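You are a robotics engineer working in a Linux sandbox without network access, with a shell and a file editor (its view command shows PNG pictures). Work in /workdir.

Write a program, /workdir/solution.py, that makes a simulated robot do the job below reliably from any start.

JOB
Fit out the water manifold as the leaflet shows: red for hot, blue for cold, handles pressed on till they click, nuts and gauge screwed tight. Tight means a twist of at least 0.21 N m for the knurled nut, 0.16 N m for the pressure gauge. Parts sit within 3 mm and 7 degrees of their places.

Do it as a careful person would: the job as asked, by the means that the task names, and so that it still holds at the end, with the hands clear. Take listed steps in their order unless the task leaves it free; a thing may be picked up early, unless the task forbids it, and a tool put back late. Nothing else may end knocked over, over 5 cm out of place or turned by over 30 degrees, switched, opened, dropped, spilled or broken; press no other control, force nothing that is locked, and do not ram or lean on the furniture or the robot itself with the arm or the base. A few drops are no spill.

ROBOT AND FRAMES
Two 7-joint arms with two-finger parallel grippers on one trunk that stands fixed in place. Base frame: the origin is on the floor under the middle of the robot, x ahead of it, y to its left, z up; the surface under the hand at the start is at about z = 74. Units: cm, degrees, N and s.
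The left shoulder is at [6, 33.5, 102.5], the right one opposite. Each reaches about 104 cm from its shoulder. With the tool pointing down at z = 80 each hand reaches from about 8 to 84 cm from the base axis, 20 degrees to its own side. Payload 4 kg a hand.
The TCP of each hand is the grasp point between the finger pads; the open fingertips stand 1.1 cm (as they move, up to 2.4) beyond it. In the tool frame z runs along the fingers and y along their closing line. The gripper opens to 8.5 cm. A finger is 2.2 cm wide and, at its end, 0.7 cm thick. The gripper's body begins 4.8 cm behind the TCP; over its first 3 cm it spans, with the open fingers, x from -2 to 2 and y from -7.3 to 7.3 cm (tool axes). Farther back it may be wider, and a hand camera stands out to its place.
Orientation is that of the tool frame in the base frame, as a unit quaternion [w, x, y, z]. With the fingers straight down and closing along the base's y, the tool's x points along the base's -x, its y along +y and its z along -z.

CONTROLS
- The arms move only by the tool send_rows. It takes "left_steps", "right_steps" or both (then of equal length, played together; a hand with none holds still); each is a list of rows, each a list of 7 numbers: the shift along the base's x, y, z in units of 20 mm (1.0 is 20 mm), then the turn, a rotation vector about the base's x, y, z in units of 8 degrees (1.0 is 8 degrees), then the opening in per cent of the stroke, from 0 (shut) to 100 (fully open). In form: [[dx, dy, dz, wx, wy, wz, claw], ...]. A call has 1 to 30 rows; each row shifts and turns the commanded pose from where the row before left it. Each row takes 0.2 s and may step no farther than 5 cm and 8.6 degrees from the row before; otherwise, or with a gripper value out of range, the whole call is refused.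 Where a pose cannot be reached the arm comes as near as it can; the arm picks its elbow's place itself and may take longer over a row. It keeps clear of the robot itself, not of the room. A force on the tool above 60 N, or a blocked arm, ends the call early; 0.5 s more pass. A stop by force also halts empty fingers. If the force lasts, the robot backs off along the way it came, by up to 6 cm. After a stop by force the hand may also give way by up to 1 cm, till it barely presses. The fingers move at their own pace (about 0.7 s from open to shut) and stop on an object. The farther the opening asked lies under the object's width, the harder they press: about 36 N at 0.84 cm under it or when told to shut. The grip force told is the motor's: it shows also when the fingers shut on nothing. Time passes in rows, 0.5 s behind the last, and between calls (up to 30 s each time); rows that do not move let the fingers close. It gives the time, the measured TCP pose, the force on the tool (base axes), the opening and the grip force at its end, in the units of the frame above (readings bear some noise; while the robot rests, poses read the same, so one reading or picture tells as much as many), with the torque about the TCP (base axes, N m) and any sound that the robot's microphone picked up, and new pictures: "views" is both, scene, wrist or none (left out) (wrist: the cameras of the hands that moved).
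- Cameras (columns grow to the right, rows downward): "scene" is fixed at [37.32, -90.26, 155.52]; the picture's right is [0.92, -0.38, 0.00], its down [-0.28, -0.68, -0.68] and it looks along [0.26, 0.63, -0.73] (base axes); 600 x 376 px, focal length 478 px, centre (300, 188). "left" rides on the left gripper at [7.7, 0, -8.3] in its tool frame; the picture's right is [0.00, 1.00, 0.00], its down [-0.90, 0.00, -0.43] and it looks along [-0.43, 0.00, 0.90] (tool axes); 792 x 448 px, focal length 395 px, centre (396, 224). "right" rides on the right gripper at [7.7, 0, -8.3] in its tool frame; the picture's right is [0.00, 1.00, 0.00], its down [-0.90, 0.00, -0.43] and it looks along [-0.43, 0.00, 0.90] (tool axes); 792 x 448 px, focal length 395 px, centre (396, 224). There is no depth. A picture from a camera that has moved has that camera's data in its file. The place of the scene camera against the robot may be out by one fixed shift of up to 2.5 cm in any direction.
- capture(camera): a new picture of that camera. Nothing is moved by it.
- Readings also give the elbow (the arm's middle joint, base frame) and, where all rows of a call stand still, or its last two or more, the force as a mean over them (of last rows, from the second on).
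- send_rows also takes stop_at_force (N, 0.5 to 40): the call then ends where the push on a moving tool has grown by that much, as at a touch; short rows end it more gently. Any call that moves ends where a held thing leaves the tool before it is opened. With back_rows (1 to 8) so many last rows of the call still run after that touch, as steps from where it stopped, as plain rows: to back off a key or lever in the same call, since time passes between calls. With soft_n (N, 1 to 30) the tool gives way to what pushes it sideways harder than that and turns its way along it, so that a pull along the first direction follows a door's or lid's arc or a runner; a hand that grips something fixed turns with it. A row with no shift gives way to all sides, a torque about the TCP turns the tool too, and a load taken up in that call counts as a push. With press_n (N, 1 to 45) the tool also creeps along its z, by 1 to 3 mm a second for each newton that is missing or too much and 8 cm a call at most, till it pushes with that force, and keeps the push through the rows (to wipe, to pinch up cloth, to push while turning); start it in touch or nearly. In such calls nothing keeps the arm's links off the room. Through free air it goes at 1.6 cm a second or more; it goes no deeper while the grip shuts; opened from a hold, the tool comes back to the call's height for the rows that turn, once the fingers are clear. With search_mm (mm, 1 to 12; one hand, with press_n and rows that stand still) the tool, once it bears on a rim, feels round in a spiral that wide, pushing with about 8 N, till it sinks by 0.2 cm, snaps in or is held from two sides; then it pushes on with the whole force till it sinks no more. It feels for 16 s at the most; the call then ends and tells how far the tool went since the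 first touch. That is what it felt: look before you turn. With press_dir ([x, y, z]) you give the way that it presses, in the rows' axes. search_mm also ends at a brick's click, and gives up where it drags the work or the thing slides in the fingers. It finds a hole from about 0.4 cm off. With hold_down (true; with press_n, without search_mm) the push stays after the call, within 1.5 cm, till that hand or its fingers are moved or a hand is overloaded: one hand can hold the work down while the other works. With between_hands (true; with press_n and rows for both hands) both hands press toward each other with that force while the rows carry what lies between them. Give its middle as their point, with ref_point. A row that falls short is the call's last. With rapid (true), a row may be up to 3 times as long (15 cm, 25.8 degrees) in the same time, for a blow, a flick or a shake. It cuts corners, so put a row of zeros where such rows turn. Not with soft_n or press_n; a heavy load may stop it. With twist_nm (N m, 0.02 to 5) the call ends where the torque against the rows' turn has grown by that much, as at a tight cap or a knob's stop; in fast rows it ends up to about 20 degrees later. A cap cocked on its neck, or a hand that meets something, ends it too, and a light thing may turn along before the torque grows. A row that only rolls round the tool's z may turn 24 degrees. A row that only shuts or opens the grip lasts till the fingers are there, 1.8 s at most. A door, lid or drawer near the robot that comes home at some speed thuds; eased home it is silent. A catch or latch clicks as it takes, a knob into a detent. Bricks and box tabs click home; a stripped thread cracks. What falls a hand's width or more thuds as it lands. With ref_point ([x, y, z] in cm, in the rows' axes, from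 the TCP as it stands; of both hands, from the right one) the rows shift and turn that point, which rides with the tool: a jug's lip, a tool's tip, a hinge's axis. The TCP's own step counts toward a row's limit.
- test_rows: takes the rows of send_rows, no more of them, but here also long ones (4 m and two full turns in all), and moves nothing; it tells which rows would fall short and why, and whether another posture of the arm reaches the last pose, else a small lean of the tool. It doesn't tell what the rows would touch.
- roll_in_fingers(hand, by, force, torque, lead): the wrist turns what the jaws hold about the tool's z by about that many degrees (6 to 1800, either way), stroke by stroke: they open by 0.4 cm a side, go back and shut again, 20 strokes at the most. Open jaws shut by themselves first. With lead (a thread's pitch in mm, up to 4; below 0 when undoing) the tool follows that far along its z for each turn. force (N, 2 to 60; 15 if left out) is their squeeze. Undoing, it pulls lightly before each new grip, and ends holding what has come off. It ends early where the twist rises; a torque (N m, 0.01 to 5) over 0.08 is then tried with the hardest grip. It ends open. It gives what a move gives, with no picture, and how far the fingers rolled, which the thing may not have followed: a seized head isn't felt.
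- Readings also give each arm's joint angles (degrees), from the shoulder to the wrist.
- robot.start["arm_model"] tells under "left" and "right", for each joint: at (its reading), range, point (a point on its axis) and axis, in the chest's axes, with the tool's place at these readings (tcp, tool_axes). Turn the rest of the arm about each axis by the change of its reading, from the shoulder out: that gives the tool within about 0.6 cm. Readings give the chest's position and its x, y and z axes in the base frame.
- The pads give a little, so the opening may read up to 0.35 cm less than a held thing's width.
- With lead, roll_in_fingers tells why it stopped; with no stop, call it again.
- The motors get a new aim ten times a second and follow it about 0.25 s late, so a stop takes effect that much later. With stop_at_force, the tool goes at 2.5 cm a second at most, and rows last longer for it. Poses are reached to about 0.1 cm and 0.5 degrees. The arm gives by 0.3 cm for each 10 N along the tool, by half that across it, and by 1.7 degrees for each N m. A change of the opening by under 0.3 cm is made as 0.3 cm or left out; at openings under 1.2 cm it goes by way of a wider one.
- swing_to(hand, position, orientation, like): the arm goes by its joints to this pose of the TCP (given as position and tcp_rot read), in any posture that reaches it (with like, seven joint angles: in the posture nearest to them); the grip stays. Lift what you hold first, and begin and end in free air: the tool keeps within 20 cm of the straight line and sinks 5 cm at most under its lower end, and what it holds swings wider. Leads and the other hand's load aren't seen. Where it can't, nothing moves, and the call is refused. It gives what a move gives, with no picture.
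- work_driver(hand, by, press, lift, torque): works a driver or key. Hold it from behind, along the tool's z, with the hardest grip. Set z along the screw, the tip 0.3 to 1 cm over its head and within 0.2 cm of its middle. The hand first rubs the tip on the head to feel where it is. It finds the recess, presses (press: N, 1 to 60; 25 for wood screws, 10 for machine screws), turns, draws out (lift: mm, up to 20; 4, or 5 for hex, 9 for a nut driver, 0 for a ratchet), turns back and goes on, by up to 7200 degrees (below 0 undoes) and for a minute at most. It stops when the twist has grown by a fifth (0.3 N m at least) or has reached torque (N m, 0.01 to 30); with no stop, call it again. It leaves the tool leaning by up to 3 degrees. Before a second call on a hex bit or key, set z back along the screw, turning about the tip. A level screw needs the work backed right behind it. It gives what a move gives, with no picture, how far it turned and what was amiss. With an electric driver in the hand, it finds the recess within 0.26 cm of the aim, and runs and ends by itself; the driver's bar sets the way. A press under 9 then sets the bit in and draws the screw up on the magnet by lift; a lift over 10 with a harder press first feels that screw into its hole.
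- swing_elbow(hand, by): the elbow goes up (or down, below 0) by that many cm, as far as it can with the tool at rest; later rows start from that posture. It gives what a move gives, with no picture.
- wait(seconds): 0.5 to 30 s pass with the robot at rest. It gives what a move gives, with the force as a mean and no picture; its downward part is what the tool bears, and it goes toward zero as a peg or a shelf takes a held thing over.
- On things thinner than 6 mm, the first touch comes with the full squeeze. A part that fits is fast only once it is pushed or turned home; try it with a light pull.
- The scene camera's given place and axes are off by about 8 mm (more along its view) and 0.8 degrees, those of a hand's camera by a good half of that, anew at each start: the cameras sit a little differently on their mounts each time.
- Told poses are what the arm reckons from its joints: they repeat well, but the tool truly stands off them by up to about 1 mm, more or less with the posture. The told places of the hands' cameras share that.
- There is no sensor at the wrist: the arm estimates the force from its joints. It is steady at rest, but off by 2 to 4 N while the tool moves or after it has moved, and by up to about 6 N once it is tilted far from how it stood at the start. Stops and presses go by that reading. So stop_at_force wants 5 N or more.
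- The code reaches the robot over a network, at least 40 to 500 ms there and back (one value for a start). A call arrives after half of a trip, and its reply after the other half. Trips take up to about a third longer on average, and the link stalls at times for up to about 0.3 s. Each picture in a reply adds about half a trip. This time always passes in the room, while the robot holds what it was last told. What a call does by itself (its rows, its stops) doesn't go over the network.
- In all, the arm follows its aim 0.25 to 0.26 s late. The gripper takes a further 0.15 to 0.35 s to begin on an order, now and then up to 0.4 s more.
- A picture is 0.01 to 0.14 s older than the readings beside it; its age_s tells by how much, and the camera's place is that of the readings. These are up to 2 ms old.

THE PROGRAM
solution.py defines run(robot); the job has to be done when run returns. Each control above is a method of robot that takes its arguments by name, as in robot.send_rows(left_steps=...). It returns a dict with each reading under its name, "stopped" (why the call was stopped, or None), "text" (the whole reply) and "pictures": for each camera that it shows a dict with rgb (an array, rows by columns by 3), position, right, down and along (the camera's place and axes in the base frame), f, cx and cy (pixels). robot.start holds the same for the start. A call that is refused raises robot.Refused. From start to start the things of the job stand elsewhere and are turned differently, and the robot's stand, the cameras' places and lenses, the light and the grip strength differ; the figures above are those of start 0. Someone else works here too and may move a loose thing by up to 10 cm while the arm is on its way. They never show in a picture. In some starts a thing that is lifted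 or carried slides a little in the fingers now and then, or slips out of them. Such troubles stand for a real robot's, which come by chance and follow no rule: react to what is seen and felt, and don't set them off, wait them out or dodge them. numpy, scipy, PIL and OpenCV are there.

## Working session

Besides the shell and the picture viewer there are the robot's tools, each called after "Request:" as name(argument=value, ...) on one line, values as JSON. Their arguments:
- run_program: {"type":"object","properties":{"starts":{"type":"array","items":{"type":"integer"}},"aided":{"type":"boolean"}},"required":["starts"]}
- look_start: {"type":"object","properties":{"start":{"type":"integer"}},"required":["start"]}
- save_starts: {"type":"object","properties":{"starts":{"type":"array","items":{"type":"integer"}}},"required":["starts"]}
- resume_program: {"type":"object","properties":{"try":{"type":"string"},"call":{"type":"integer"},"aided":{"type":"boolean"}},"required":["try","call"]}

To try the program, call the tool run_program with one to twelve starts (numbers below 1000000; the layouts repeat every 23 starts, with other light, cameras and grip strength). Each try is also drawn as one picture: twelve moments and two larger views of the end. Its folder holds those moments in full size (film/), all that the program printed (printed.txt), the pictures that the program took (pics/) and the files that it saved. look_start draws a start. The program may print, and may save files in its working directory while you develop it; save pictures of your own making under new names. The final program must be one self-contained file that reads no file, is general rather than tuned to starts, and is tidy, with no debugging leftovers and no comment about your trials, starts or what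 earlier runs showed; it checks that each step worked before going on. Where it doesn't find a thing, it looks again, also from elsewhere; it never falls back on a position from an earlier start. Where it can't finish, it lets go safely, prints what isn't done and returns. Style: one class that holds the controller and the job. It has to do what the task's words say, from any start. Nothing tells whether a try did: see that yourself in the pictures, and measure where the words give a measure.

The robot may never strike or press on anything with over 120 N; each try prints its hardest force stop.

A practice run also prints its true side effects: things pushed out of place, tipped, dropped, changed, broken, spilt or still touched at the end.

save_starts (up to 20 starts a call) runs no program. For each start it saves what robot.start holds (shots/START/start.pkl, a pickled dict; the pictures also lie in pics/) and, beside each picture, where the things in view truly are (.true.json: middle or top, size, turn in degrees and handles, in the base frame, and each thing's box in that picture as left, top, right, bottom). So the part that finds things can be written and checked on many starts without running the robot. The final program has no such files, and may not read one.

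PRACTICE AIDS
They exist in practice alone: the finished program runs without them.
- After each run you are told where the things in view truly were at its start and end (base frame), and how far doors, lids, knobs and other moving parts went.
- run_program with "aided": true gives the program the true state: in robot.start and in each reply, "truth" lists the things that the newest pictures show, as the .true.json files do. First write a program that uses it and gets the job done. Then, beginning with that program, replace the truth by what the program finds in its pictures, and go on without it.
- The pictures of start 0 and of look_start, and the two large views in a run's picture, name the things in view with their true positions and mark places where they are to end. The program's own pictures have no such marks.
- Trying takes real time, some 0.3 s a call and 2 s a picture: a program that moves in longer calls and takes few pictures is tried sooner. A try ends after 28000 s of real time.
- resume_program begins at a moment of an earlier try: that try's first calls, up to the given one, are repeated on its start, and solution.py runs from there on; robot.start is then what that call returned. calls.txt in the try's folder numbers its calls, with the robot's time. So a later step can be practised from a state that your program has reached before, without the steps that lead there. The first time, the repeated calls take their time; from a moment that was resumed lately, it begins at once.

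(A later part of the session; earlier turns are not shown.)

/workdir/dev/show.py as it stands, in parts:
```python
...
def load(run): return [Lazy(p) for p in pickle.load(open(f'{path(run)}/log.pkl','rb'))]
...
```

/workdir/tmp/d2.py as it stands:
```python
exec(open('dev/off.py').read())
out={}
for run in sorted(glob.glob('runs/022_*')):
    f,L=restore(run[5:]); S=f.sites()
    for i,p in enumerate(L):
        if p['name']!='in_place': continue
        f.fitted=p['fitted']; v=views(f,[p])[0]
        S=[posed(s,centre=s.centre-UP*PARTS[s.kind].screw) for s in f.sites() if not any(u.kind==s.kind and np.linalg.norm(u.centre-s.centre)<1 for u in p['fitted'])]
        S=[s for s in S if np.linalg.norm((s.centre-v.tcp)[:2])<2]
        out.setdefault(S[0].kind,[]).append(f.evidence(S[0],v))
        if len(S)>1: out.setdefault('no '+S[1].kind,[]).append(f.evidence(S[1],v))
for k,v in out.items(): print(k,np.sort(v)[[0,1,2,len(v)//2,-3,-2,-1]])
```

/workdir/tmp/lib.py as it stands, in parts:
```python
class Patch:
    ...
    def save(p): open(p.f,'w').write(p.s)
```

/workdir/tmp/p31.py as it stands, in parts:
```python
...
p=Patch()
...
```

View /tmp/ferr.png

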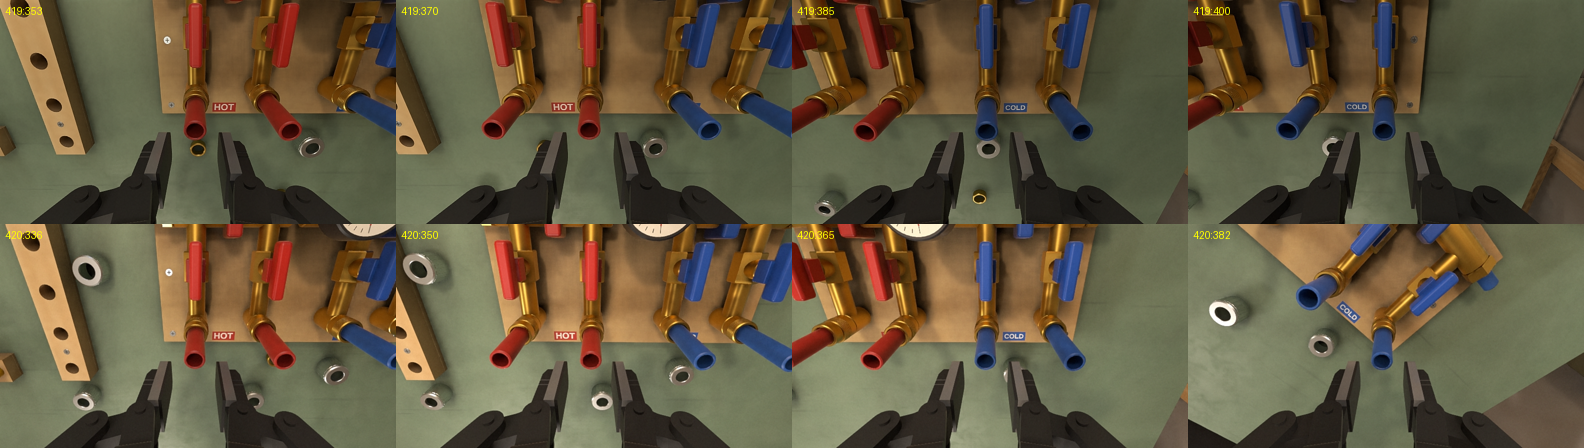

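View /tmp/s412.png

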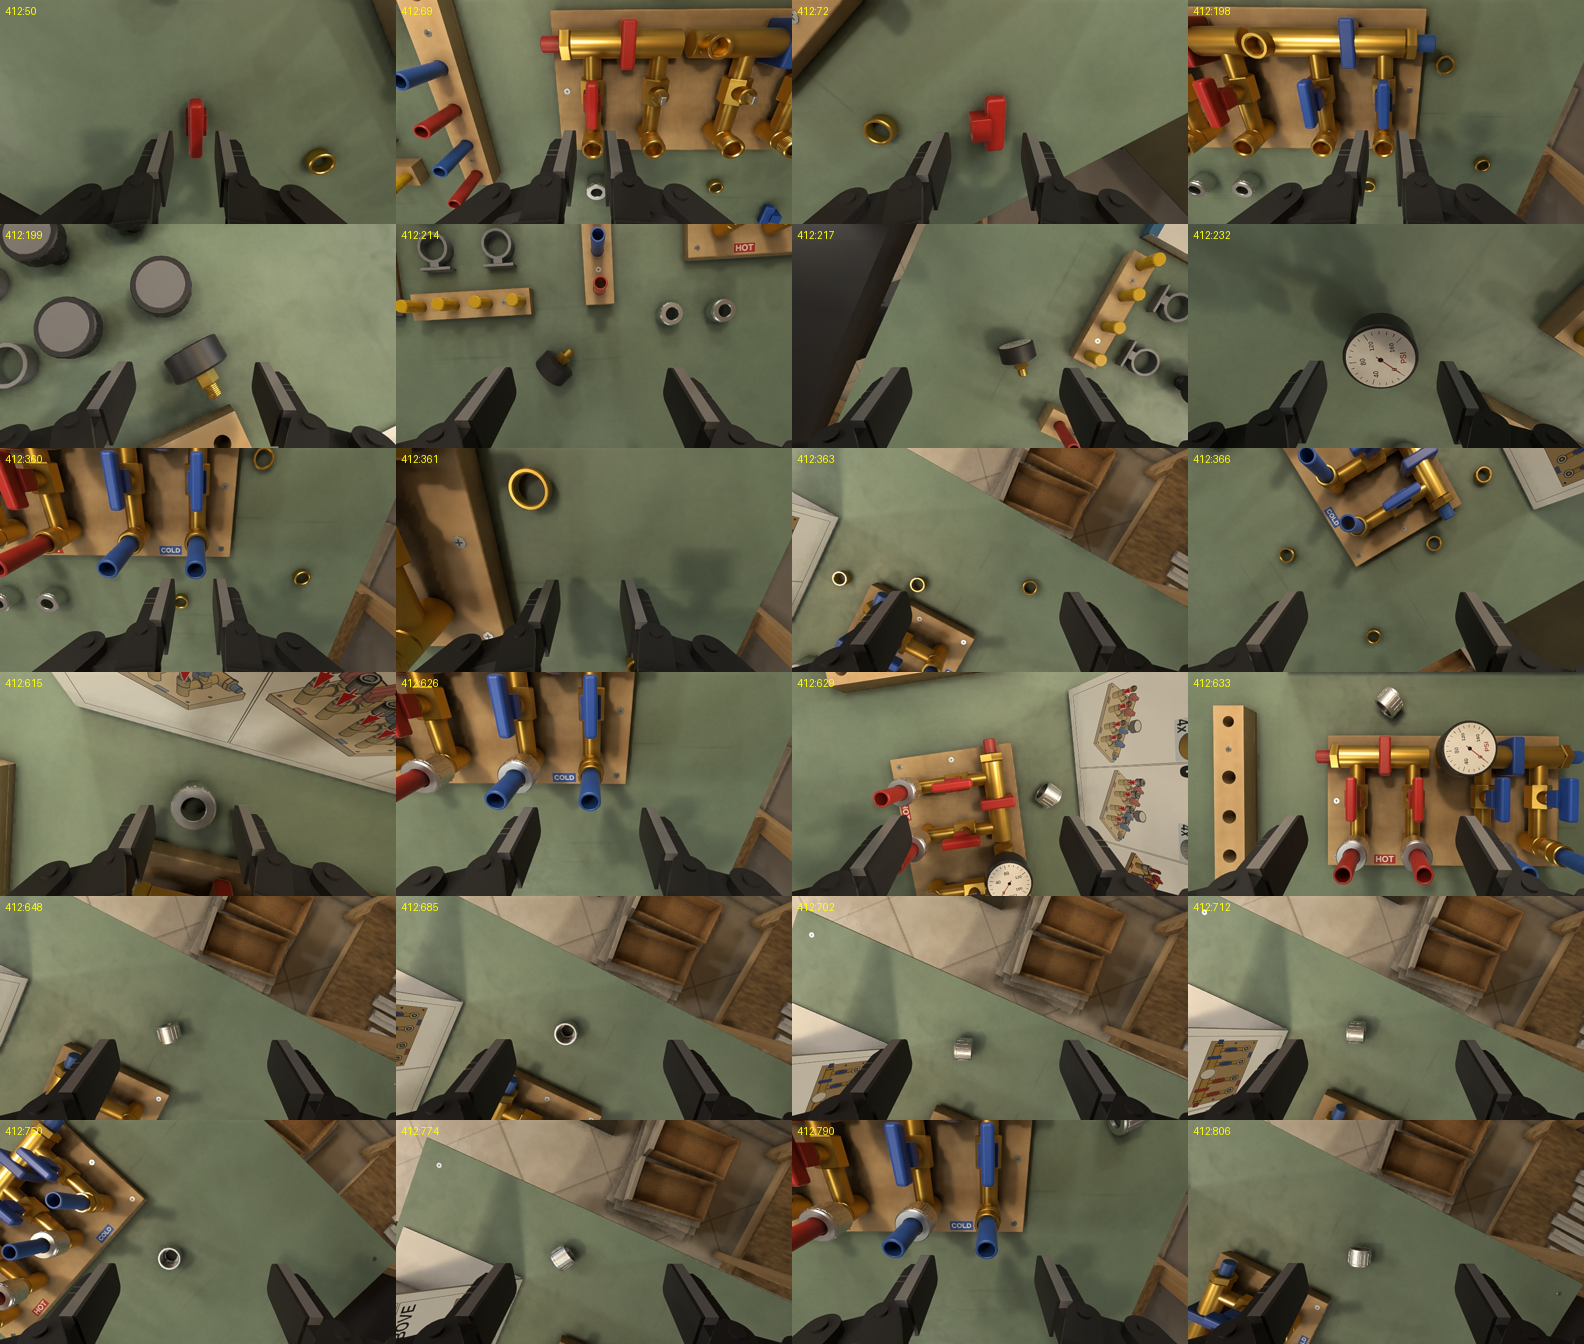

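```bash
cd /workdir; sed -n 754,905p solution.py; sed -n 1029,1103p solution.py
```

```text
    def views_of(self, point, views, most=4):
        """The best pictures of a point: near, steep and with nothing fixed in the way."""
        ranked = []
        for index, view in enumerate(views):
            eye = self.camera(view)[0]
            distance = np.linalg.norm(eye - point)
            around = point + np.vstack([circle(1.0, 0, count=8), 0.5 * UP])
            pixels = self.project(view, around)
            unhidden = (self.sample(self.unhidden(view), pixels) > 0) | (point[2] > TABLE + 5)
            seen = self.in_sight(around, eye) & unhidden
            if seen.sum() > 2 and self.sample(view.open, pixels).all():
                ranked.append((distance ** 2 / (eye[2] - point[2]) * (4 - 3 * seen.mean()), index))
        return [views[index] for _, index in sorted(ranked)[:most]]

    def overlap(self, part, view):
        """How well a part's silhouette and the patch of its colour cover each other."""
        eye = self.camera(view)[0]
        scale = view.focal / np.linalg.norm(part.centre - eye)
        solids = [placed(part, solid) for solid in visible_solids(part)]
        if part.kind == "nut":
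            solids = [solid[solid[:, 2] > part.centre[2] + 0.5] for solid in solids]
        solids = [self.project(view, solid) for solid in solids]
        low = np.maximum(np.vstack(solids).min(0) - 0.6 * scale, 0).astype(int)
        high = np.maximum(np.vstack(solids).max(0) + 0.6 * scale, 0).astype(int)
        window = np.s_[low[1]:high[1], low[0]:high[0]]
        seen = self.mask(view, part.colour)[window]
        if seen.size == 0:
            return 0.0
        if part.kind == "gauge":
            seen = seen | self.mask(view, "brass")[window]
        drawn = np.zeros_like(seen)
        for pixels in solids:
            self.paint(drawn, pixels - low, 1)
        near = cv2.dilate(drawn, np.ones((int(1.2 * scale) | 1,) * 2, np.uint8))
        shown = self.unhidden(view) if getattr(part, "level", False) else view.open
        return (drawn & seen).sum() / max((drawn & shown[window] | seen & near).sum(), drawn.sum() / 3, 1)

    def judge(self, part, views):
        """Scores a part's pose from 0 to 1 by the pictures that agree with it best."""
        marks = sorted((self.edge_support(part, view) + self.overlap(part, view)) / 2 for view in views)[::-1]
        buried = part.level and self.solid_heights[cell_of(part.centre)] > part.centre[2] + 0.5
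        part.score = float(np.average(marks[:3], weights=(3, 2, 1)[:len(marks)])) if marks and not buried else 0.0
        return part

    def likeness(self, part, views):
        """How far a would-be gauge shows its white face or brass stem, and a nut bright steel round its bore."""
        if part.kind not in ("gauge", "nut"):
            return 1.0
        shares = []
        for view in views:
            colours, sight = self.colours(view), self.camera(view)[0] - part.centre
            facing = sight @ part.axes[:, 2] / np.linalg.norm(sight)

            def on_ring(image, radius, z):
                return self.sample(image, self.project(view, placed(part, circle(radius, z))))

            if part.kind == "gauge":
                shown = on_ring(view.light, 1.6, 2.3) > 0.4 if facing > 0.5 else on_ring(colours, 0.3, -1.7) == WARM
            elif facing > 0.7:
                bore, top, rim = (on_ring(view.light, radius, 1.2) for radius in (0.55, 1.1, 1.3))
                shown = (top - bore > 0.55) & (rim - top < 0.15)
            elif facing < -0.7:
                shown = on_ring(view.light, 1.35, -1.2) - on_ring(view.light, 1.05, -1.2) > 0.1
            else:
                shown = on_ring(view.light, 0.8, 0.0) > -0.2
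            shares.append(shown.mean())
        return min(1.0, 0.3 + np.mean(sorted(shares)[-2:])) * (1.08 if part.kind == "gauge" else 1.0)

    def explain(self, blob, pictures):
        """The part, and the pose of it, that best accounts for a blob in all the pictures."""
        heights = TABLE + np.arange(0.5, 9, 0.25)
        middle = blob.pixels.mean(0)[None]
        others = [view for view in self.views_of(self.ray(blob.view, middle, TABLE + 3)[0], pictures, 6)
                  if view is not blob.view]
        agreement = [sum(self.sample(self.mask(view, blob.colour),
                                     self.project(view, self.ray(blob.view, blob.pixels, height))).mean()
                         for view in others) - 0.01 * height for height in heights]
        centre = self.ray(blob.view, middle, heights[np.argmax(np.convolve(agreement - np.min(agreement),
                                                                           [1, 2, 3, 2, 1], "same"))])[0]

        def witnesses(point):
            return [blob.view] + [view for view in self.views_of(point, pictures) if view is not blob.view][:3]

        def guesses(kind, tilt, floor=None):
            """The likeliest poses with this tilt that differ clearly, and how well they cover the blob."""
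            poses = []
            for yaw in range(0, 360 if abs(tilt[2, 2]) < 0.99 else 180 if kind == "handle" else 1, 15):
                part = Record(kind=kind, colour=blob.colour, centre=centre, axes=turn("z", yaw) @ tilt,
                              level=floor is not None)
                if part.level:
                    part = resting(part, floor)
                    bulk = placed(part, visible_solids(part)[0].mean(0) * (0.3 if kind == "handle" else 1))
                    part.centre = part.centre + self.ray(blob.view, middle, bulk[2])[0] - bulk
                poses.append((np.mean([self.overlap(part, view) for view in views[:3]]), yaw, part))
            kept, gap = [], 40 if kind == "nut" else 100
            for cover, yaw, part in sorted(poses, reverse=True):
                if cover > max(0.25, 0.8 * max(poses)[0]) and all(abs(wrap(yaw - other[1])) > gap for other in kept):
                    kept.append((cover, yaw, part))
            return [pose[::2] for pose in kept]

        def scored(part, handicap):
            seen = witnesses(part.centre + 0.5 * UP)
            part.score = self.judge(part, seen).score * self.likeness(part, seen) - handicap - 0.12 * (len(seen) < 2)
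            return part

        found, views = [], witnesses(centre)
        floor = TABLE + (BOARD_TOP if self.board[cell_of(centre)] else 0)
        racked = self.rack[cell_of(centre)] or not self.rack.any()
        for kind in blob.kinds:
            for order, tilt in enumerate(SHAPES[kind].rests):
                for _, part in guesses(kind, tilt, floor + RACK_FLOOR * (kind == "pipe" and order == 0 and racked)):
                    self.fit(part, views, (0.5, 0.5, 1e-3, 1e-3, 1e-3, 10), (0.6, 0.4, 0.3, 0.2, 0.12, 0.1))
                    found.append(scored(part, 0.04 * (order > 0 and kind != "nut")))
        for site in self.open_sites:
            if site.kind in blob.kinds and np.linalg.norm((site.centre - centre)[:2]) < 2 and centre[2] > TABLE + 5:
                part = posed(site, colour=blob.colour, level=False)
                found.append(scored(self.fit(part, views, (0.1, 0.1, 0.5, 3, 3, 5), (0.6, 0.4, 0.2, 0.1)), 0.0))
        propped = self.solid_heights[cell_of(centre + circle(2.5, 0))].max() > TABLE + 1
        if len(views) > 1 and propped and max([part.score for part in found], default=0) < SURE:
            for kind in blob.kinds:
                tries = [guess for axis in ("xy" if kind == "handle" else "x")
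                         for tilt in tilts(axis, 20, 45, 70, 90, 110, 135, 160) for guess in guesses(kind, tilt)]
                for _, part in sorted(tries, key=lambda guess: -guess[0])[:4]:
                    self.fit(part, views, (1, 1, 1, 20, 20, 20), (0.7, 0.5, 0.4, 0.3, 0.2, 0.15, 0.1, 0.1))
                    if corners(part)[:, 2].min() > TABLE - 0.3:
                        found.append(scored(part, 0.1))
        unknown = Record(kind=None, colour=blob.colour, centre=centre, score=0.0)
        return max(found, key=lambda part: part.score, default=unknown)

    def detect(self, views):
        """What the pictures show on the table besides the known loose parts, likeliest first."""
        found, tried = [], []
        blobs = [blob for view in views for colour in COLOURS for blob in self.blobs(view, colour)]
        for blob in sorted(blobs, key=lambda blob: (blob.colour == "plain", blob.rank)):
            middle = blob.pixels.mean(0)
            spot = self.ray(blob.view, middle[None], TABLE + 1.5)[0]
            settled = self.loose + [part for part in found if part.score > CERTAIN]
            hulls = [cv2.convexHull(self.project(blob.view, corners(part)).astype(np.float32))
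                     for part in settled if blob.colour in (part.colour, "plain") or part.kind == "gauge"]
            tries = sum(colour == blob.colour and np.linalg.norm(spot - other) < 2.5 for colour, other in tried)
            if tries < 3 and all(cv2.pointPolygonTest(hull, tuple(middle), True) < -2 for hull in hulls):
                tried.append((blob.colour, spot))
                found.append(self.explain(blob, views))
        kept = []
        for part in sorted(found, key=lambda part: -part.score):
            if all(np.linalg.norm(part.centre - other.centre) > (2.6 if other.kind == "gauge" else 1.5)
                   for other in self.loose + kept):
                kept.append(part)
        return kept

    # ---------------------------------------------------------------- the scene

    def refit(self, part, views):
        """A copy of a loose part, corrected and scored by new pictures."""
        spread = (0.4, 0.4, 1e-3, 1e-3, 1e-3, 8) if part.level else (0.15, 0.15, 0.1, 3, 3, 3)
        return self.judge(self.fit(posed(part), views, spread, (0.5, 0.3, 0.2, 0.12, 0.08, 0.08)), views)

    def missing(self):
        """How many parts of each kind and colour are wanted and not found."""
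        return (Counter((site.kind, site.colour) for site in self.open_sites)
                - Counter((part.kind, part.colour) for part in self.loose))

    def take_stock(self, views, least=SURE):
        """Brings the list of loose parts up to date with new pictures; returns the finds that stay in doubt."""
        kept, shaky = [], []
        for part in self.loose:
            seen = self.views_of(part.centre, views)
            checked = self.refit(part, seen) if seen else part
            if not seen or checked.score > SURE:
                kept.append(checked)
            elif checked.score > 0.4 or len(seen) < 2:
                shaky.append(posed(part, score=SURE + 0.001))
        self.loose, doubts = kept, []
        for part in sorted(self.detect(views) + shaky, key=lambda part: -part.score):
            apart = all(np.linalg.norm(part.centre - other.centre) > 1.5 for other in self.loose)
            if apart and not self.strangers[cell_of(part.centre)]:
                wanted = part.score > least and self.missing()[part.kind, part.colour]
                (self.loose if wanted else doubts).append(part)
        bare = opened(self.plan_view(views, 0.0)[GREEN] > 0, 0.5)
        self.clutter = opened(self.clutter & ~bare & ~self.under(self.loose, 1.5), 0.5)
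        return doubts

    def view_channels(self, channels=CHANNELS):
        """Pictures straight down into the channels between the manifold's branches."""
        views = []
        for index, y in enumerate(channels):
            for x in (-2.0, 8.0)[::-1 if index % 2 else 1]:
                self.travel(looking_down(placed(self.manifold, np.array([x, y, 28.0])), 180.0), 8.5, views="wrist")
                views.append(self.view())
        return views

    def look_around(self, point, least=SURE):
        """Looks at a place from three sides, also into the channels if it is on the board, and takes stock."""
        views, bearing = [], azimuth(point - SHOULDER)
        for side in (-60, 0, 60):
            yaw = 180 + bearing + side
            eye = np.r_[point[:2], TABLE + 30] + turn("z", bearing + 1.5 * side) @ [-3 if side == 0 else 8, 0, 0]
            for _ in range(12):
                place = eye - tool_axes(yaw, -20) @ CAMERA_PLACE
                if posture(place, yaw, -20)[1] < 1.5:
                    break
                eye = eye + 0.12 * (np.array([55, -30, eye[2]]) - eye)
            self.travel((place, yaw, -20.0), 8.5, views="wrist")
            views.append(self.view())
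        if self.board[cell_of(point)]:
            across = (point - self.manifold.centre) @ self.manifold.axes[:, 1]
            views += self.view_channels([y for y in CHANNELS if abs(y - across) < 8])
        return self.take_stock(views, least)

    def clear_up(self, doubts, least=SURE):
        """Looks closer at doubtful finds while a part of their colour is missing."""
        for _ in range(6):
            missing = self.missing()
            colours = {colour for _, colour in missing} | ({"brass"} if missing["gauge", "plain"] else set())
            doubts = [part for part in doubts if part.colour in colours]
            if not doubts:
                break
            best = max(doubts, key=lambda part: part.score - np.linalg.norm(part.centre - self.manifold.centre) / 100)
            self.look_around(best.centre, least)
            doubts = [part for part in doubts if np.linalg.norm(part.centre - best.centre) > 7]

    def look_everywhere(self, least=SURE):
        self.travel((HOME, 180.0, 0.0), 8.5)
        views = self.survey(WORK_AREA + FRONT_EDGE) + self.view_manifold() + self.view_channels()
        self.clear_up(self.take_stock(views, least), least)

    # ---------------------------------------------------------------- planning
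```

```bash
cd /workdir; sed -n 1105,1398p solution.py; ls dev; cat dev/d2.py | head -120
```

```text
    def room(self, parts):
        """Height maps with these parts on them and everything widened, by the widening."""
        heights = self.heights(parts)
        return {radius: widened(heights, radius) for radius in (0.0, 0.25, 0.5, 0.75)}

    def all_but(self, *parts):
        return [other for other in self.loose + self.fitted if all(other is not part for part in parts)]

    def mates(self, site):
        """The fitted parts that the part for a site goes on."""
        return [other for other in self.fitted if np.linalg.norm((other.centre - site.centre)[:2]) < 1.5]

    def outlook(self, part):
        """The room as it will be, at worst, when a part's turn comes."""
        earlier = list(PARTS)[:list(PARTS).index(part.kind) + 1]
        return self.room(self.fitted + [site for site in self.open_sites if site.kind in earlier])

    @staticmethod
    def clear(room, squeeze, pose, widths):
        """Whether the hand is free at a pose, with its fingers anywhere between some openings."""
        axes = tool_axes(*pose[1:])
        for points, radius, margin in zip(hand_points(*np.round(widths, 1)), (squeeze.pads, squeeze.body), (0.08, 0.4)):
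            points = pose[0] + points @ axes.T
            if (points[:, 2] - room[radius][cell_of(points)]).min() < margin:
                return False
        return True

    @staticmethod
    def grip_on(part, yaw, pitch, aside=0.0):
        """Where the tool has to be to take a part with this yaw and pitch, and how wide the part is there.

        aside: how far off the part's axis the pads take it, along the way that the tool is headed.
        """
        axes, kind = tool_axes(yaw, pitch), PARTS[part.kind]
        crosswise = abs(part.axes[:, 2] @ axes[:, 1]) < 0.2
        by_body, shallow = crosswise or aside and part.kind == "handle", pitch == 0 and lean(part) < 10
        body_alone = by_body and (part.kind != "handle" or shallow or aside)
        gripped = placed(part, SHAPES[part.kind].solids[0]) if body_alone else corners(part)
        spans = (gripped - part.centre) @ axes[:, 1]
        point = part.centre + (kind.grip * part.axes[:, 2] if by_body else axes[:, 1] * (spans.max() + spans.min()) / 2)
        point = point + aside * turn("z", yaw)[:, 0]
        sin, cos = abs(np.sin(np.radians(pitch))), np.cos(np.radians(pitch))
        depth = kind.depth if shallow else max(kind.depth, 0.9)
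        share = min(1.0, (point[2] - corners(part)[:, 2].min() - 0.15) / (depth * cos + 1.1 * sin))
        width = np.ptp(spans)
        inside = np.array([np.sign(pitch) * 1.1 * (1 - share), 0, tip_length(width) - share * depth])
        return point - axes @ inside, width, crosswise and not aside

    def distrust(self, part, yaw, pitch):
        """The cost of a way to take a part that has already failed."""
        failed = [pose for centre, pose in self.misses if np.linalg.norm(centre - part.centre) < 1]
        return 3 * sum(abs(yaw - pose[1]) < 25 and abs(pitch - pose[2]) < 20 for pose in failed) ** 2

    def holds(self, part, room, anyhow=False):
        """The ways in which the hand can take a part where it is, easiest first; with anyhow, also askew."""
        round_part = part.kind != "handle" and not 6 < lean(part) < 174
        square = 0.0 if round_part else azimuth(part.axes[:, 0 if part.kind == "handle" else 2])
        grips = [*product(square + np.arange(0, 360, 15 if round_part or anyhow else 90), PITCHES, [0])]
        if anyhow and part.kind == "handle":
            grips += product((square, square + 180), PITCHES[:1], (-2.35, 2.35))
        elif anyhow and round_part:
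            grips += product(np.arange(0, 360, 10), PITCHES, (-0.6, 0.6))
        ways = [part]
        if part.kind in ("pipe", "ferrule"):
            ways = [way for way in (part, posed(part, axes=part.axes @ turn("x", 180))) if lean(way) < 174]
        found, yaw_now = [], self.yaw
        for way, (yaw, pitch, aside) in product(ways, grips):
            place, width, crosswise = self.grip_on(way, yaw, pitch, aside)
            yaw, strain = posture(place, yaw, pitch)
            if width > 7.4 or strain + posture(place + 5 * UP, yaw, pitch, 73.2)[1] == np.inf:
                continue
            for squeeze in SQUEEZES:
                if self.clear(room, squeeze, (place, yaw, pitch), (width, width + squeeze.play)):
                    ahead = turn("z", yaw)[:, 0] @ way.axes[:, 2]
                    skew = 0 if round_part else round(abs((yaw - square + 45) % 90 - 45))
                    found.append(Record(
                        part=way, pose=(place, yaw, pitch), skew=skew, width=width, opening=width + squeeze.play,
                        lean=np.degrees(np.arctan2(ahead, way.axes[2, 2])) if crosswise and not skew else None,
                        cost=strain + squeeze.cost + abs(aside) + 3 * (skew > 0) + skew / 10 + abs(pitch) / 16
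                        + abs(yaw - yaw_now) / 300 + self.distrust(part, yaw, pitch)))
                    break
        return sorted(found, key=lambda hold: hold.cost)

    def pinches(self, part, room):
        """Makeshift holds on a part in a nook, by whatever bit of it the pads can reach; easiest first."""
        points = np.vstack([np.linspace(solid[:, None], solid, 9).reshape(-1, 3) for solid in
                            (solid[::len(solid) // 24 + 1] for solid in SHAPES[part.kind].solids)]) @ part.axes.T
        found = []
        for yaw, pitch in product(azimuth(self.manifold.axes[:, 0]) + np.arange(0, 360, 15), (0, -8, 8, -16, 16, -28)):
            axes = tool_axes(yaw, pitch)
            x, y, z = (points @ axes).T
            for aside, depth in product(np.arange(-2, 2.1, 0.25), (0.5, 0.8, 1.2, 1.6)):
                swept = (np.abs(x - aside) < 1.3) & (z < z.min() + depth + 0.2)
                taken = (np.abs(x - aside) < 1.0) & (z < z.min() + depth - 0.1)
                if taken.sum() < 10 or np.ptp(x[taken]) < 0.4:
                    continue
                low, high = y[taken].min(), y[taken].max()
                width, middle = high - low, (high + low) / 2
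                faces = [np.c_[x, z][taken & (np.abs(y - side) < 0.1)].mean(0) for side in (low, high)]
                slant = np.linalg.norm(faces[0] - faces[1]) / max(width, 0.1)
                wedge = np.ptp(y[(np.abs(x - aside) < 1.5) & (z < z.min() + depth + 0.4)]) - width
                span = 2 * np.abs(y[swept] - middle).max()
                place = part.centre + axes @ [aside, middle, z.min() + depth - tip_length(width)]
                counted, strain = posture(place, yaw, pitch)
                if not 0.8 < width < span + 0.1 < 8 or slant > 0.5 or wedge > 0.8 or strain == np.inf:
                    continue
                pose = (place, counted, pitch)
                squeezes = list(takewhile(
                    lambda squeeze: self.clear(room, squeeze, pose, (width, min(span + squeeze.play, 8.5))),
                    (BARELY, *SQUEEZES[::-1])))
                if squeezes:
                    found.append(Record(
                        part=part, pose=pose, skew=True, width=width, opening=span + squeezes[-1].play, lean=None,
                        cost=strain + squeezes[-1].cost / 2 + abs(aside) + 8 * slant + 8 * wedge - 2 * depth
                        + abs(pitch) / 16 + self.distrust(part, counted, pitch)))
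        return sorted(found, key=lambda hold: hold.cost)

    @staticmethod
    def carried(hold, yaw, pitch, centre):
        """The tool pose that brings a held part's middle to a point, and the part as it is there."""
        swing = tool_axes(yaw, pitch) @ tool_axes(*hold.pose[1:]).T
        return ((centre + swing @ (hold.pose[0] - hold.part.centre), yaw, pitch),
                posed(hold.part, centre=centre, axes=swing @ hold.part.axes))

    def way_onto(self, site, hold, room):
        """The best tool pose for fitting a part straight from a hold, with its cost, or None."""
        if hold.lean is None:
            return None
        pitch = hold.pose[2] + hold.lean
        if abs(pitch) > PARTS[site.kind].slant + 1 or site.kind == "handle" and hold.width > 2:
            return None
        options = []
        for yaw in azimuth(self.manifold.axes[:, 0]) + np.arange(0, 360, 180 if site.kind == "handle" else 15):
            (place, _, _), _ = self.carried(hold, yaw, pitch, site.centre)
            yaw, strain = posture(place, yaw, pitch)
            strain += posture(place + UP * (PARTS[site.kind].entry + 2.5), yaw, pitch, 73.0)[1]
            for squeeze in SQUEEZES[:2]:
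                if strain < np.inf and self.clear(room, squeeze, (place, yaw, pitch), (hold.width, hold.width + 0.9)):
                    options.append((strain / 2 + squeeze.cost + abs(yaw - 180) / 120, yaw, place))
                    break
        cost, yaw, place = min(options, key=lambda option: option[0], default=(None,) * 3)
        return None if cost is None else (cost, (place, yaw, pitch))

    def free_spots(self, room, start, end):
        """Bare places on the table within easy reach, handiest between two points first."""
        bare = (self.table & (room[0.25] < TABLE + 0.1)).astype(np.uint8)
        radius = cv2.distanceTransform(bare, cv2.DIST_L2, 5) * CELL
        spots = np.stack([MAP_X, MAP_Y, np.full(MAP_X.shape, TABLE)], 2)
        reach = np.linalg.norm((spots - SHOULDER)[..., :2], axis=2)
        cost = (np.linalg.norm(spots - start, axis=2) + np.linalg.norm(spots - end, axis=2)) / 6 - np.minimum(radius, 8)
        cost[(radius < 3.5) | (reach < 30) | (reach > 70)] = np.inf
        chosen = []
        while len(chosen) < 60 and cost.min() < np.inf:
            chosen.append(spots[np.unravel_index(cost.argmin(), cost.shape)])
            cost[np.linalg.norm(spots - chosen[-1], axis=2) < 4] = np.inf
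        return chosen

    def ways_down(self, hold, swing, spots, room):
        """Ways to set a part down on a bare place after pitching it by an angle, easiest first: cost, pose, part."""
        pitch, options = hold.pose[2] + swing, []
        for yaw in range(0, 360, 20) if -60 < pitch < 51 else ():
            _, swung = self.carried(hold, yaw, pitch, np.zeros(3))
            (offset, _, _), part = self.carried(hold, yaw, pitch, resting(swung, 0).centre)
            for rank, spot in enumerate(spots):
                counted, strain = posture(spot + offset, yaw, pitch)
                if strain < 3.5:
                    options.append((strain + rank / 25 + abs(counted - hold.pose[1]) / 200,
                                    (spot + offset, counted, pitch), posed(part, centre=spot + part.centre)))
        return (option for option in sorted(options, key=lambda option: option[0])
                if self.clear(room, SQUEEZES[0], option[1], (hold.width, hold.width + 1.2)))

    @staticmethod
    def swings(hold):
        """The pitches that turn a held part upright, or so far that it topples, or from upside down to its side."""
        if hold.lean is None:
            return []
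        if lean(hold.part) < 115:
            return [hold.lean / 2 if hold.part.kind == "ferrule" else hold.lean]
        sides = (90, -90) if hold.part.kind != "handle" else (103, -103, 135, -135) if hold.width > 2 else ()
        return [wrap(hold.lean + side) for side in sides if abs(side) < lean(hold.part) - 10]

    def plan(self, part, stage, site=None, away=None):
        """A move for a part, or None.

        "fit" it on a site, "stand" it up, "lay" it where it can be stood up, "free" it from a nook, or
        "shift" it to where it stays easy to take, and away from another part.
        """
        room = self.room(self.all_but(part))
        later = self.outlook(part) if stage == "shift" else self.room(self.all_but(part, *self.mates(site)))
        spots = [] if stage == "fit" else self.free_spots(room, part.centre, (site or part).centre)
        spots = [spot for spot in spots if away is None or np.linalg.norm(spot - away.centre) > 13]

        def serves(then):
            if stage in ("shift", "free"):
                return any(hold.cost < 1.5 for hold in self.holds(then, later))
            if topples(then):
                return True
            holds = [hold for hold in self.holds(then, room) if hold.cost < 5]
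            if lean(then) < 10:
                return any(self.way_onto(site, hold, later) for hold in holds[:12])
            return any(any(self.ways_down(hold, swing, spots, room)) for hold in holds for swing in self.swings(hold))

        def way(hold):
            if stage == "fit":
                return self.way_onto(site, hold, later)
            swings = [0] if stage != "stand" else [] if part.kind == "pipe" else self.swings(hold)
            ways = (found for swing in swings for found in self.ways_down(hold, swing, spots, room))
            ways = islice(ways, 300) if stage == "lay" else islice(ways, 0, 90, 5)
            return next(((cost, pose) for _, (cost, pose, then) in zip(patience, ways) if serves(then)), None)

        anyhow, patience = stage in ("lay", "shift"), iter(range(600))
        holds = self.pinches(part, room) if stage == "free" else self.holds(part, room, anyhow)
        tries = ((hold, way(hold)) for hold in holds[:None if stage in ("fit", "stand") else 12])
        options = list(islice((option for option in tries if option[1]), 4 if stage == "fit" else 2))
        if not options:
            return None
        hold, (cost, pose) = min(options, key=lambda option: option[0].cost + option[1][0])
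        return Record(stage=stage, part=part, hold=hold, pose=pose, cost=hold.cost + cost)

    def plan_clearing(self, part):
        """A move that takes a neighbour out of a part's way, or None."""
        def best_cost(*gone):
            holds = self.holds(part, self.room(self.all_but(part, *gone)), anyhow=True)
            return holds[0].cost if holds else np.inf

        near = [other for other in self.loose if other is not part and np.linalg.norm(other.centre - part.centre) < 12
                and (other.kind != "pipe" or lean(other) > 10)]
        near.sort(key=lambda other: np.linalg.norm(other.centre - part.centre))
        now = best_cost()
        for group in [[other] for other in near] + [near]:
            if best_cost(*group) < now - 0.5:
                for other in group:
                    if plan := self.plan(other, "shift", away=part):
                        return plan
        return None

    def plan_drag(self, part):
        """A move that slides a part toward the board's front edge, or None.

        The shut fingers, or one of the open ones, go down behind the part or else press on it.
        """
        room, crowded, frame = self.room(self.all_but(part)), self.room(self.all_but()), self.manifold.axes
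        points = (corners(part) - self.manifold.centre) @ frame
        (_, _, floor), (rear, _, top) = points.min(0), points.max(0)
        x, y, _ = points[points[:, 2] > top - 0.3].mean(0)
        wanted = x + (2.6 if x > -0.5 else 6.5)
        stances = [(x + shift, top + 0.15, 0.0, 3 + 3 * abs(shift)) for shift in np.arange(-1.2, 0.9, 0.2)]
        stances += [(rear + gap, max(floor + 0.3, top - 1.2), gap - 0.5, gap / 2) for gap in (0.75, 1.1, 1.5, 1.9)]
        options = []
        for (start, height, idle, cost), aside, angle, skew, width in product(
                stances, np.arange(-1.2, 1.3, 0.15), range(0, 360, 90), (0, -15, 15), (0.0, 8.0)):
            yaw = azimuth(frame[:, 0]) + angle + skew
            finger = np.array([0, width and width / 2 + 0.35, tip_length(width)])
            place = placed(self.manifold, np.array([start, y + aside, height])) - tool_axes(yaw, 0) @ finger
            yaw, strain = posture(place, yaw, 0)
            if strain < np.inf and self.clear(crowded, BARELY, (place, yaw, 0), (width,)):
                length = max(takewhile(
                    lambda way: self.clear(room, BARELY, (place - way * frame[:, 0], yaw, 0), (width,)),
                    np.arange(0, wanted + idle, 0.5)), default=0)
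                if length - idle > 0.9:
                    cost += strain + 3 * abs(aside) + abs(skew) / 10 + width / 8 + 3 * (angle % 180 == 0)
                    cost += self.distrust(part, yaw, 0) + idle - length
                    options.append(Record(stage="drag", part=part, pose=(place, yaw, 0.0), opening=width, cost=cost,
                                          pressed=height > top, shift=-length * frame[:, 0]))
        return min(options, key=lambda option: option.cost, default=None)

    def plan_rescue(self):
        """A move that saves a part from being hemmed in by those that are fitted before it, or None."""
        for part in self.loose:
            later = self.outlook(part)
            if part.kind == "pipe" or any(hold.cost < 5 for hold in self.holds(part, later)):
                continue
            now, then = (self.holds(part, room, anyhow=True) for room in (self.room(self.fitted), later))
            if now and (not then or then[0].cost > now[0].cost + 2):
                if plan := self.plan(part, "shift") or self.plan_clearing(part):
                    return plan
        return None

    def next_plan(self, site):
        """The easiest move toward fitting any part that belongs on a site, or None."""
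        parts = [part for part in self.loose if (part.kind, part.colour) == (site.kind, site.colour)]
        parts = [part for part in parts if np.linalg.norm(part.centre - site.centre) < 2] or parts
        best = None
        for stage, detour in (("fit", 0), ("stand", 12), ("lay", 24)):
            for part in parts:
                plan = self.plan(part, stage, site) if best is None or best.cost > detour else None
                if plan and (best is None or plan.cost + detour < best.cost):
                    best = posed(plan, cost=plan.cost + detour)
        nested = [part for part in parts if widened(self.board, 2.0)[cell_of(part.centre)]]
        makeshifts = chain((self.plan(part, "free", site) for part in nested), map(self.plan_clearing, parts),
                           map(self.plan_drag, nested))
        return best or next(filter(None, makeshifts), None)

    # ---------------------------------------------------------------- handling
base.py
base2.py
calls.py
d1.py
d2.py
d3.py
d4.py
d5.py
d6.py
e1.py
e2.py
e3.py
e4.py
e5.py
e6.py
e7.py
e8.py
e9.py
edgefit.py
ev.py
fin.py
main.py
main_026.py
main_028.py
main_029.py
main_030.py
main_032.py
main_033.py
main_final1.py
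main_v1.py
main_v2.py
off.py
seq.py
show.py


import pickle, traceback, time
LIMIT=1200
class Tap:
    def __init__(s, robot): s.r=robot; s.start=robot.start; s.calls=[]; s.tag=''; s.Refused=robot.Refused
    def __getattr__(s, name):
        def call(**kw):
            if len(s.calls)>LIMIT or time.process_time()>1200: raise KeyError('call budget')
            out=getattr(s.r,name)(**kw)
            s.calls.append(dict(name=name,tag=s.tag,kw={k:(len(v) if k.endswith('steps') else v) for k,v in kw.items()},**{k:v for k,v in out.items() if k not in('pictures','text') and not k.startswith(('left','chest'))}))
            return out
        return call
class Dbg(ManifoldFitter):
    def say(s,*a):
        s.notes.append(f"[{len(s.robot.calls)} t{s.reading.get('time',0):.0f} v{len(s.log)}] "+' '.join(str(x) for x in a))
    def make_view(s,picture,tcp,width):
        last=s.robot.calls[-1]
        p=dict(picture); p['jpg']=cv2.imencode('.jpg',p.pop('rgb'),[cv2.IMWRITE_JPEG_QUALITY,97,cv2.IMWRITE_JPEG_SAMPLING_FACTOR,cv2.IMWRITE_JPEG_SAMPLING_FACTOR_444])[1]
        s.log.append(dict(p,tcp=tcp,w=width,name=s.robot.tag,truth=last.get('truth'),J=s.reading['right_joint angles'],held=s.held and posed(s.held),call=len(s.robot.calls),
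                          loose=[posed(q) for q in s.loose],fitted=[posed(q) for q in s.fitted]))
        return super().make_view(picture,tcp,width)
    def do_job(s):
        super().do_job(); s.robot.tag='end'; s.travel((s.manifold.centre + 22 * UP, 180.0, 0.0), 8.5); s.view_manifold()
def brief(x):
    if isinstance(x,Record):
        if getattr(x,"stage",0)=="drag": return f"<drag {brief(x.part)} {x.pose[0].round(1)} {x.pose[1]:.0f} by {x.shift.round(1)}>"
        if hasattr(x,"stage"): return f"<{x.stage} {brief(x.part)} hold{np.round(x.hold.pose[1:])} sk{x.hold.skew} -> {x.pose[0].round(1)}{np.round(x.pose[1:])}>"
        if hasattr(x,'kind') and not x.kind: return 'none'
        if hasattr(x,'kind'): return f"{x.kind}{x.centre.round(2)} l{lean(x):.0f}"+(f" s{x.score:.2f}" if hasattr(x,'score') else '')
        return '..'
    if isinstance(x,np.ndarray): return str(x.round(2))
    if isinstance(x,(tuple,list)): return '('+','.join(brief(y) for y in x[:4])+')'
    if isinstance(x,(float,np.floating)): return f"{x:.2f}"
    return str(x)
def traced(name):
    def method(s,*a,**k):
        tag,s.robot.tag=s.robot.tag,name
        try: out=getattr(ManifoldFitter,name)(s,*a,**k)
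        except Exception as e: s.say(name,brief(a),'RAISED',repr(e)[:200]); raise
        finally: s.robot.tag=tag
        s.say(name,brief(a) if name not in QUIET else '','=>',brief(out),'| tcp',s.tcp.round(2),'w',s.width)
        return out
    setattr(Dbg,name,method)
QUIET=('hot_side','pick','set_down','put_on','screw','check_hold','refresh','clear_up')
for n in TRACE if 'TRACE' in globals() else ('study_scene','next_plan','pick','set_down','put_on','press','check_hold','screw','look_around','look_everywhere','install','plan_rescue','put_back','recover','clear_up','in_place','let_down','finish','drag'):
    if hasattr(ManifoldFitter,n): traced(n)
def run(robot):
    np.set_printoptions(suppress=True,linewidth=200)
    f=Dbg(Tap(robot)); f.log=[]; f.notes=[]
    try: f.run()
    except Exception: f.notes.append(traceback.format_exc()); print(traceback.format_exc()[-400:])
    finally:
        open('notes.txt','w').write('\n'.join(f.notes))
        pickle.dump(f.log,open('log.pkl','wb')); pickle.dump(f.robot.calls,open('calls.pkl','wb'))
        pickle.dump({k:v for k,v in vars(f).items() if k not in('robot','log','notes','reading','troubles')},open('state.pkl','wb'))
```

```bash
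cd /workdir; python3 - <<'E'
import glob, json, numpy as np
for d in sorted(glob.glob('runs/03[67]_start*')):
    ps=sorted(glob.glob(d+'/pics/*_right.json'))
    rows=[(int(p.split('/')[-1][:3]),json.load(open(p))) for p in ps]
    # look_around pictures: camera about 30 cm over the table
    hi=[n for n,j in rows if n>45 and abs(j['position'][2]-104)<0.8 and j['along'][2]<-0.97]
    groups=[]
    for n in hi:
        if groups and n-groups[-1][-1]<=6: groups[-1].append(n)
        else: groups.append([n])
    print(d[-3:],len(rows),[g[0] for g in groups if len(g)>=2])
E
```

```text
400 74 [641, 662, 681, 700]
401 54 []
402 55 []
403 56 []
404 58 [201]
405 62 [71, 180]
406 53 []
407 65 [558]
408 56 []
409 53 []
410 60 [160]
411 68 [183]
412 106 [214, 363, 627, 648, 685, 702, 712, 750, 774, 791, 806]
413 56 [82]
414 56 [168]
415 59 []
416 54 []
417 58 [172]
418 58 []
419 53 []
420 52 []
421 65 [139, 206]
422 53 []
423 55 []
```

```bash
cd /workdir; python3 - <<'E'
from PIL import Image, ImageDraw
import glob
def pics(d): return sorted(int(p.split('/')[-1][:3]) for p in glob.glob(f'runs/{d}/pics/*_right.png'))
ev=[('036_start404',201),('036_start405',71),('036_start405',180),('036_start407',558),('036_start410',160),('036_start411',183),('037_start413',82),('037_start414',168),('037_start417',172),('037_start421',139),('037_start421',206)]
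W,H=317,179
s=Image.new('RGB',(W*5,H*len(ev)))
for r,(d,n) in enumerate(ev):
    ps=pics(d); k=ps.index(n)
    for c,m in enumerate(ps[k-2:k+3]):
        im=Image.open(f'runs/{d}/pics/{m:03d}_right.png').convert('RGB').resize((W,H))
        ImageDraw.Draw(im).text((5,5),f'{d[-3:]}:{m}',fill=(255,255,0))
        s.paste(im,(c*W,r*H))
s.crop((0,0,W*5,H*6)).save('/tmp/ev1.png'); s.crop((0,H*6,W*5,H*11)).save('/tmp/ev2.png')
E
```

```text
(no output)
```

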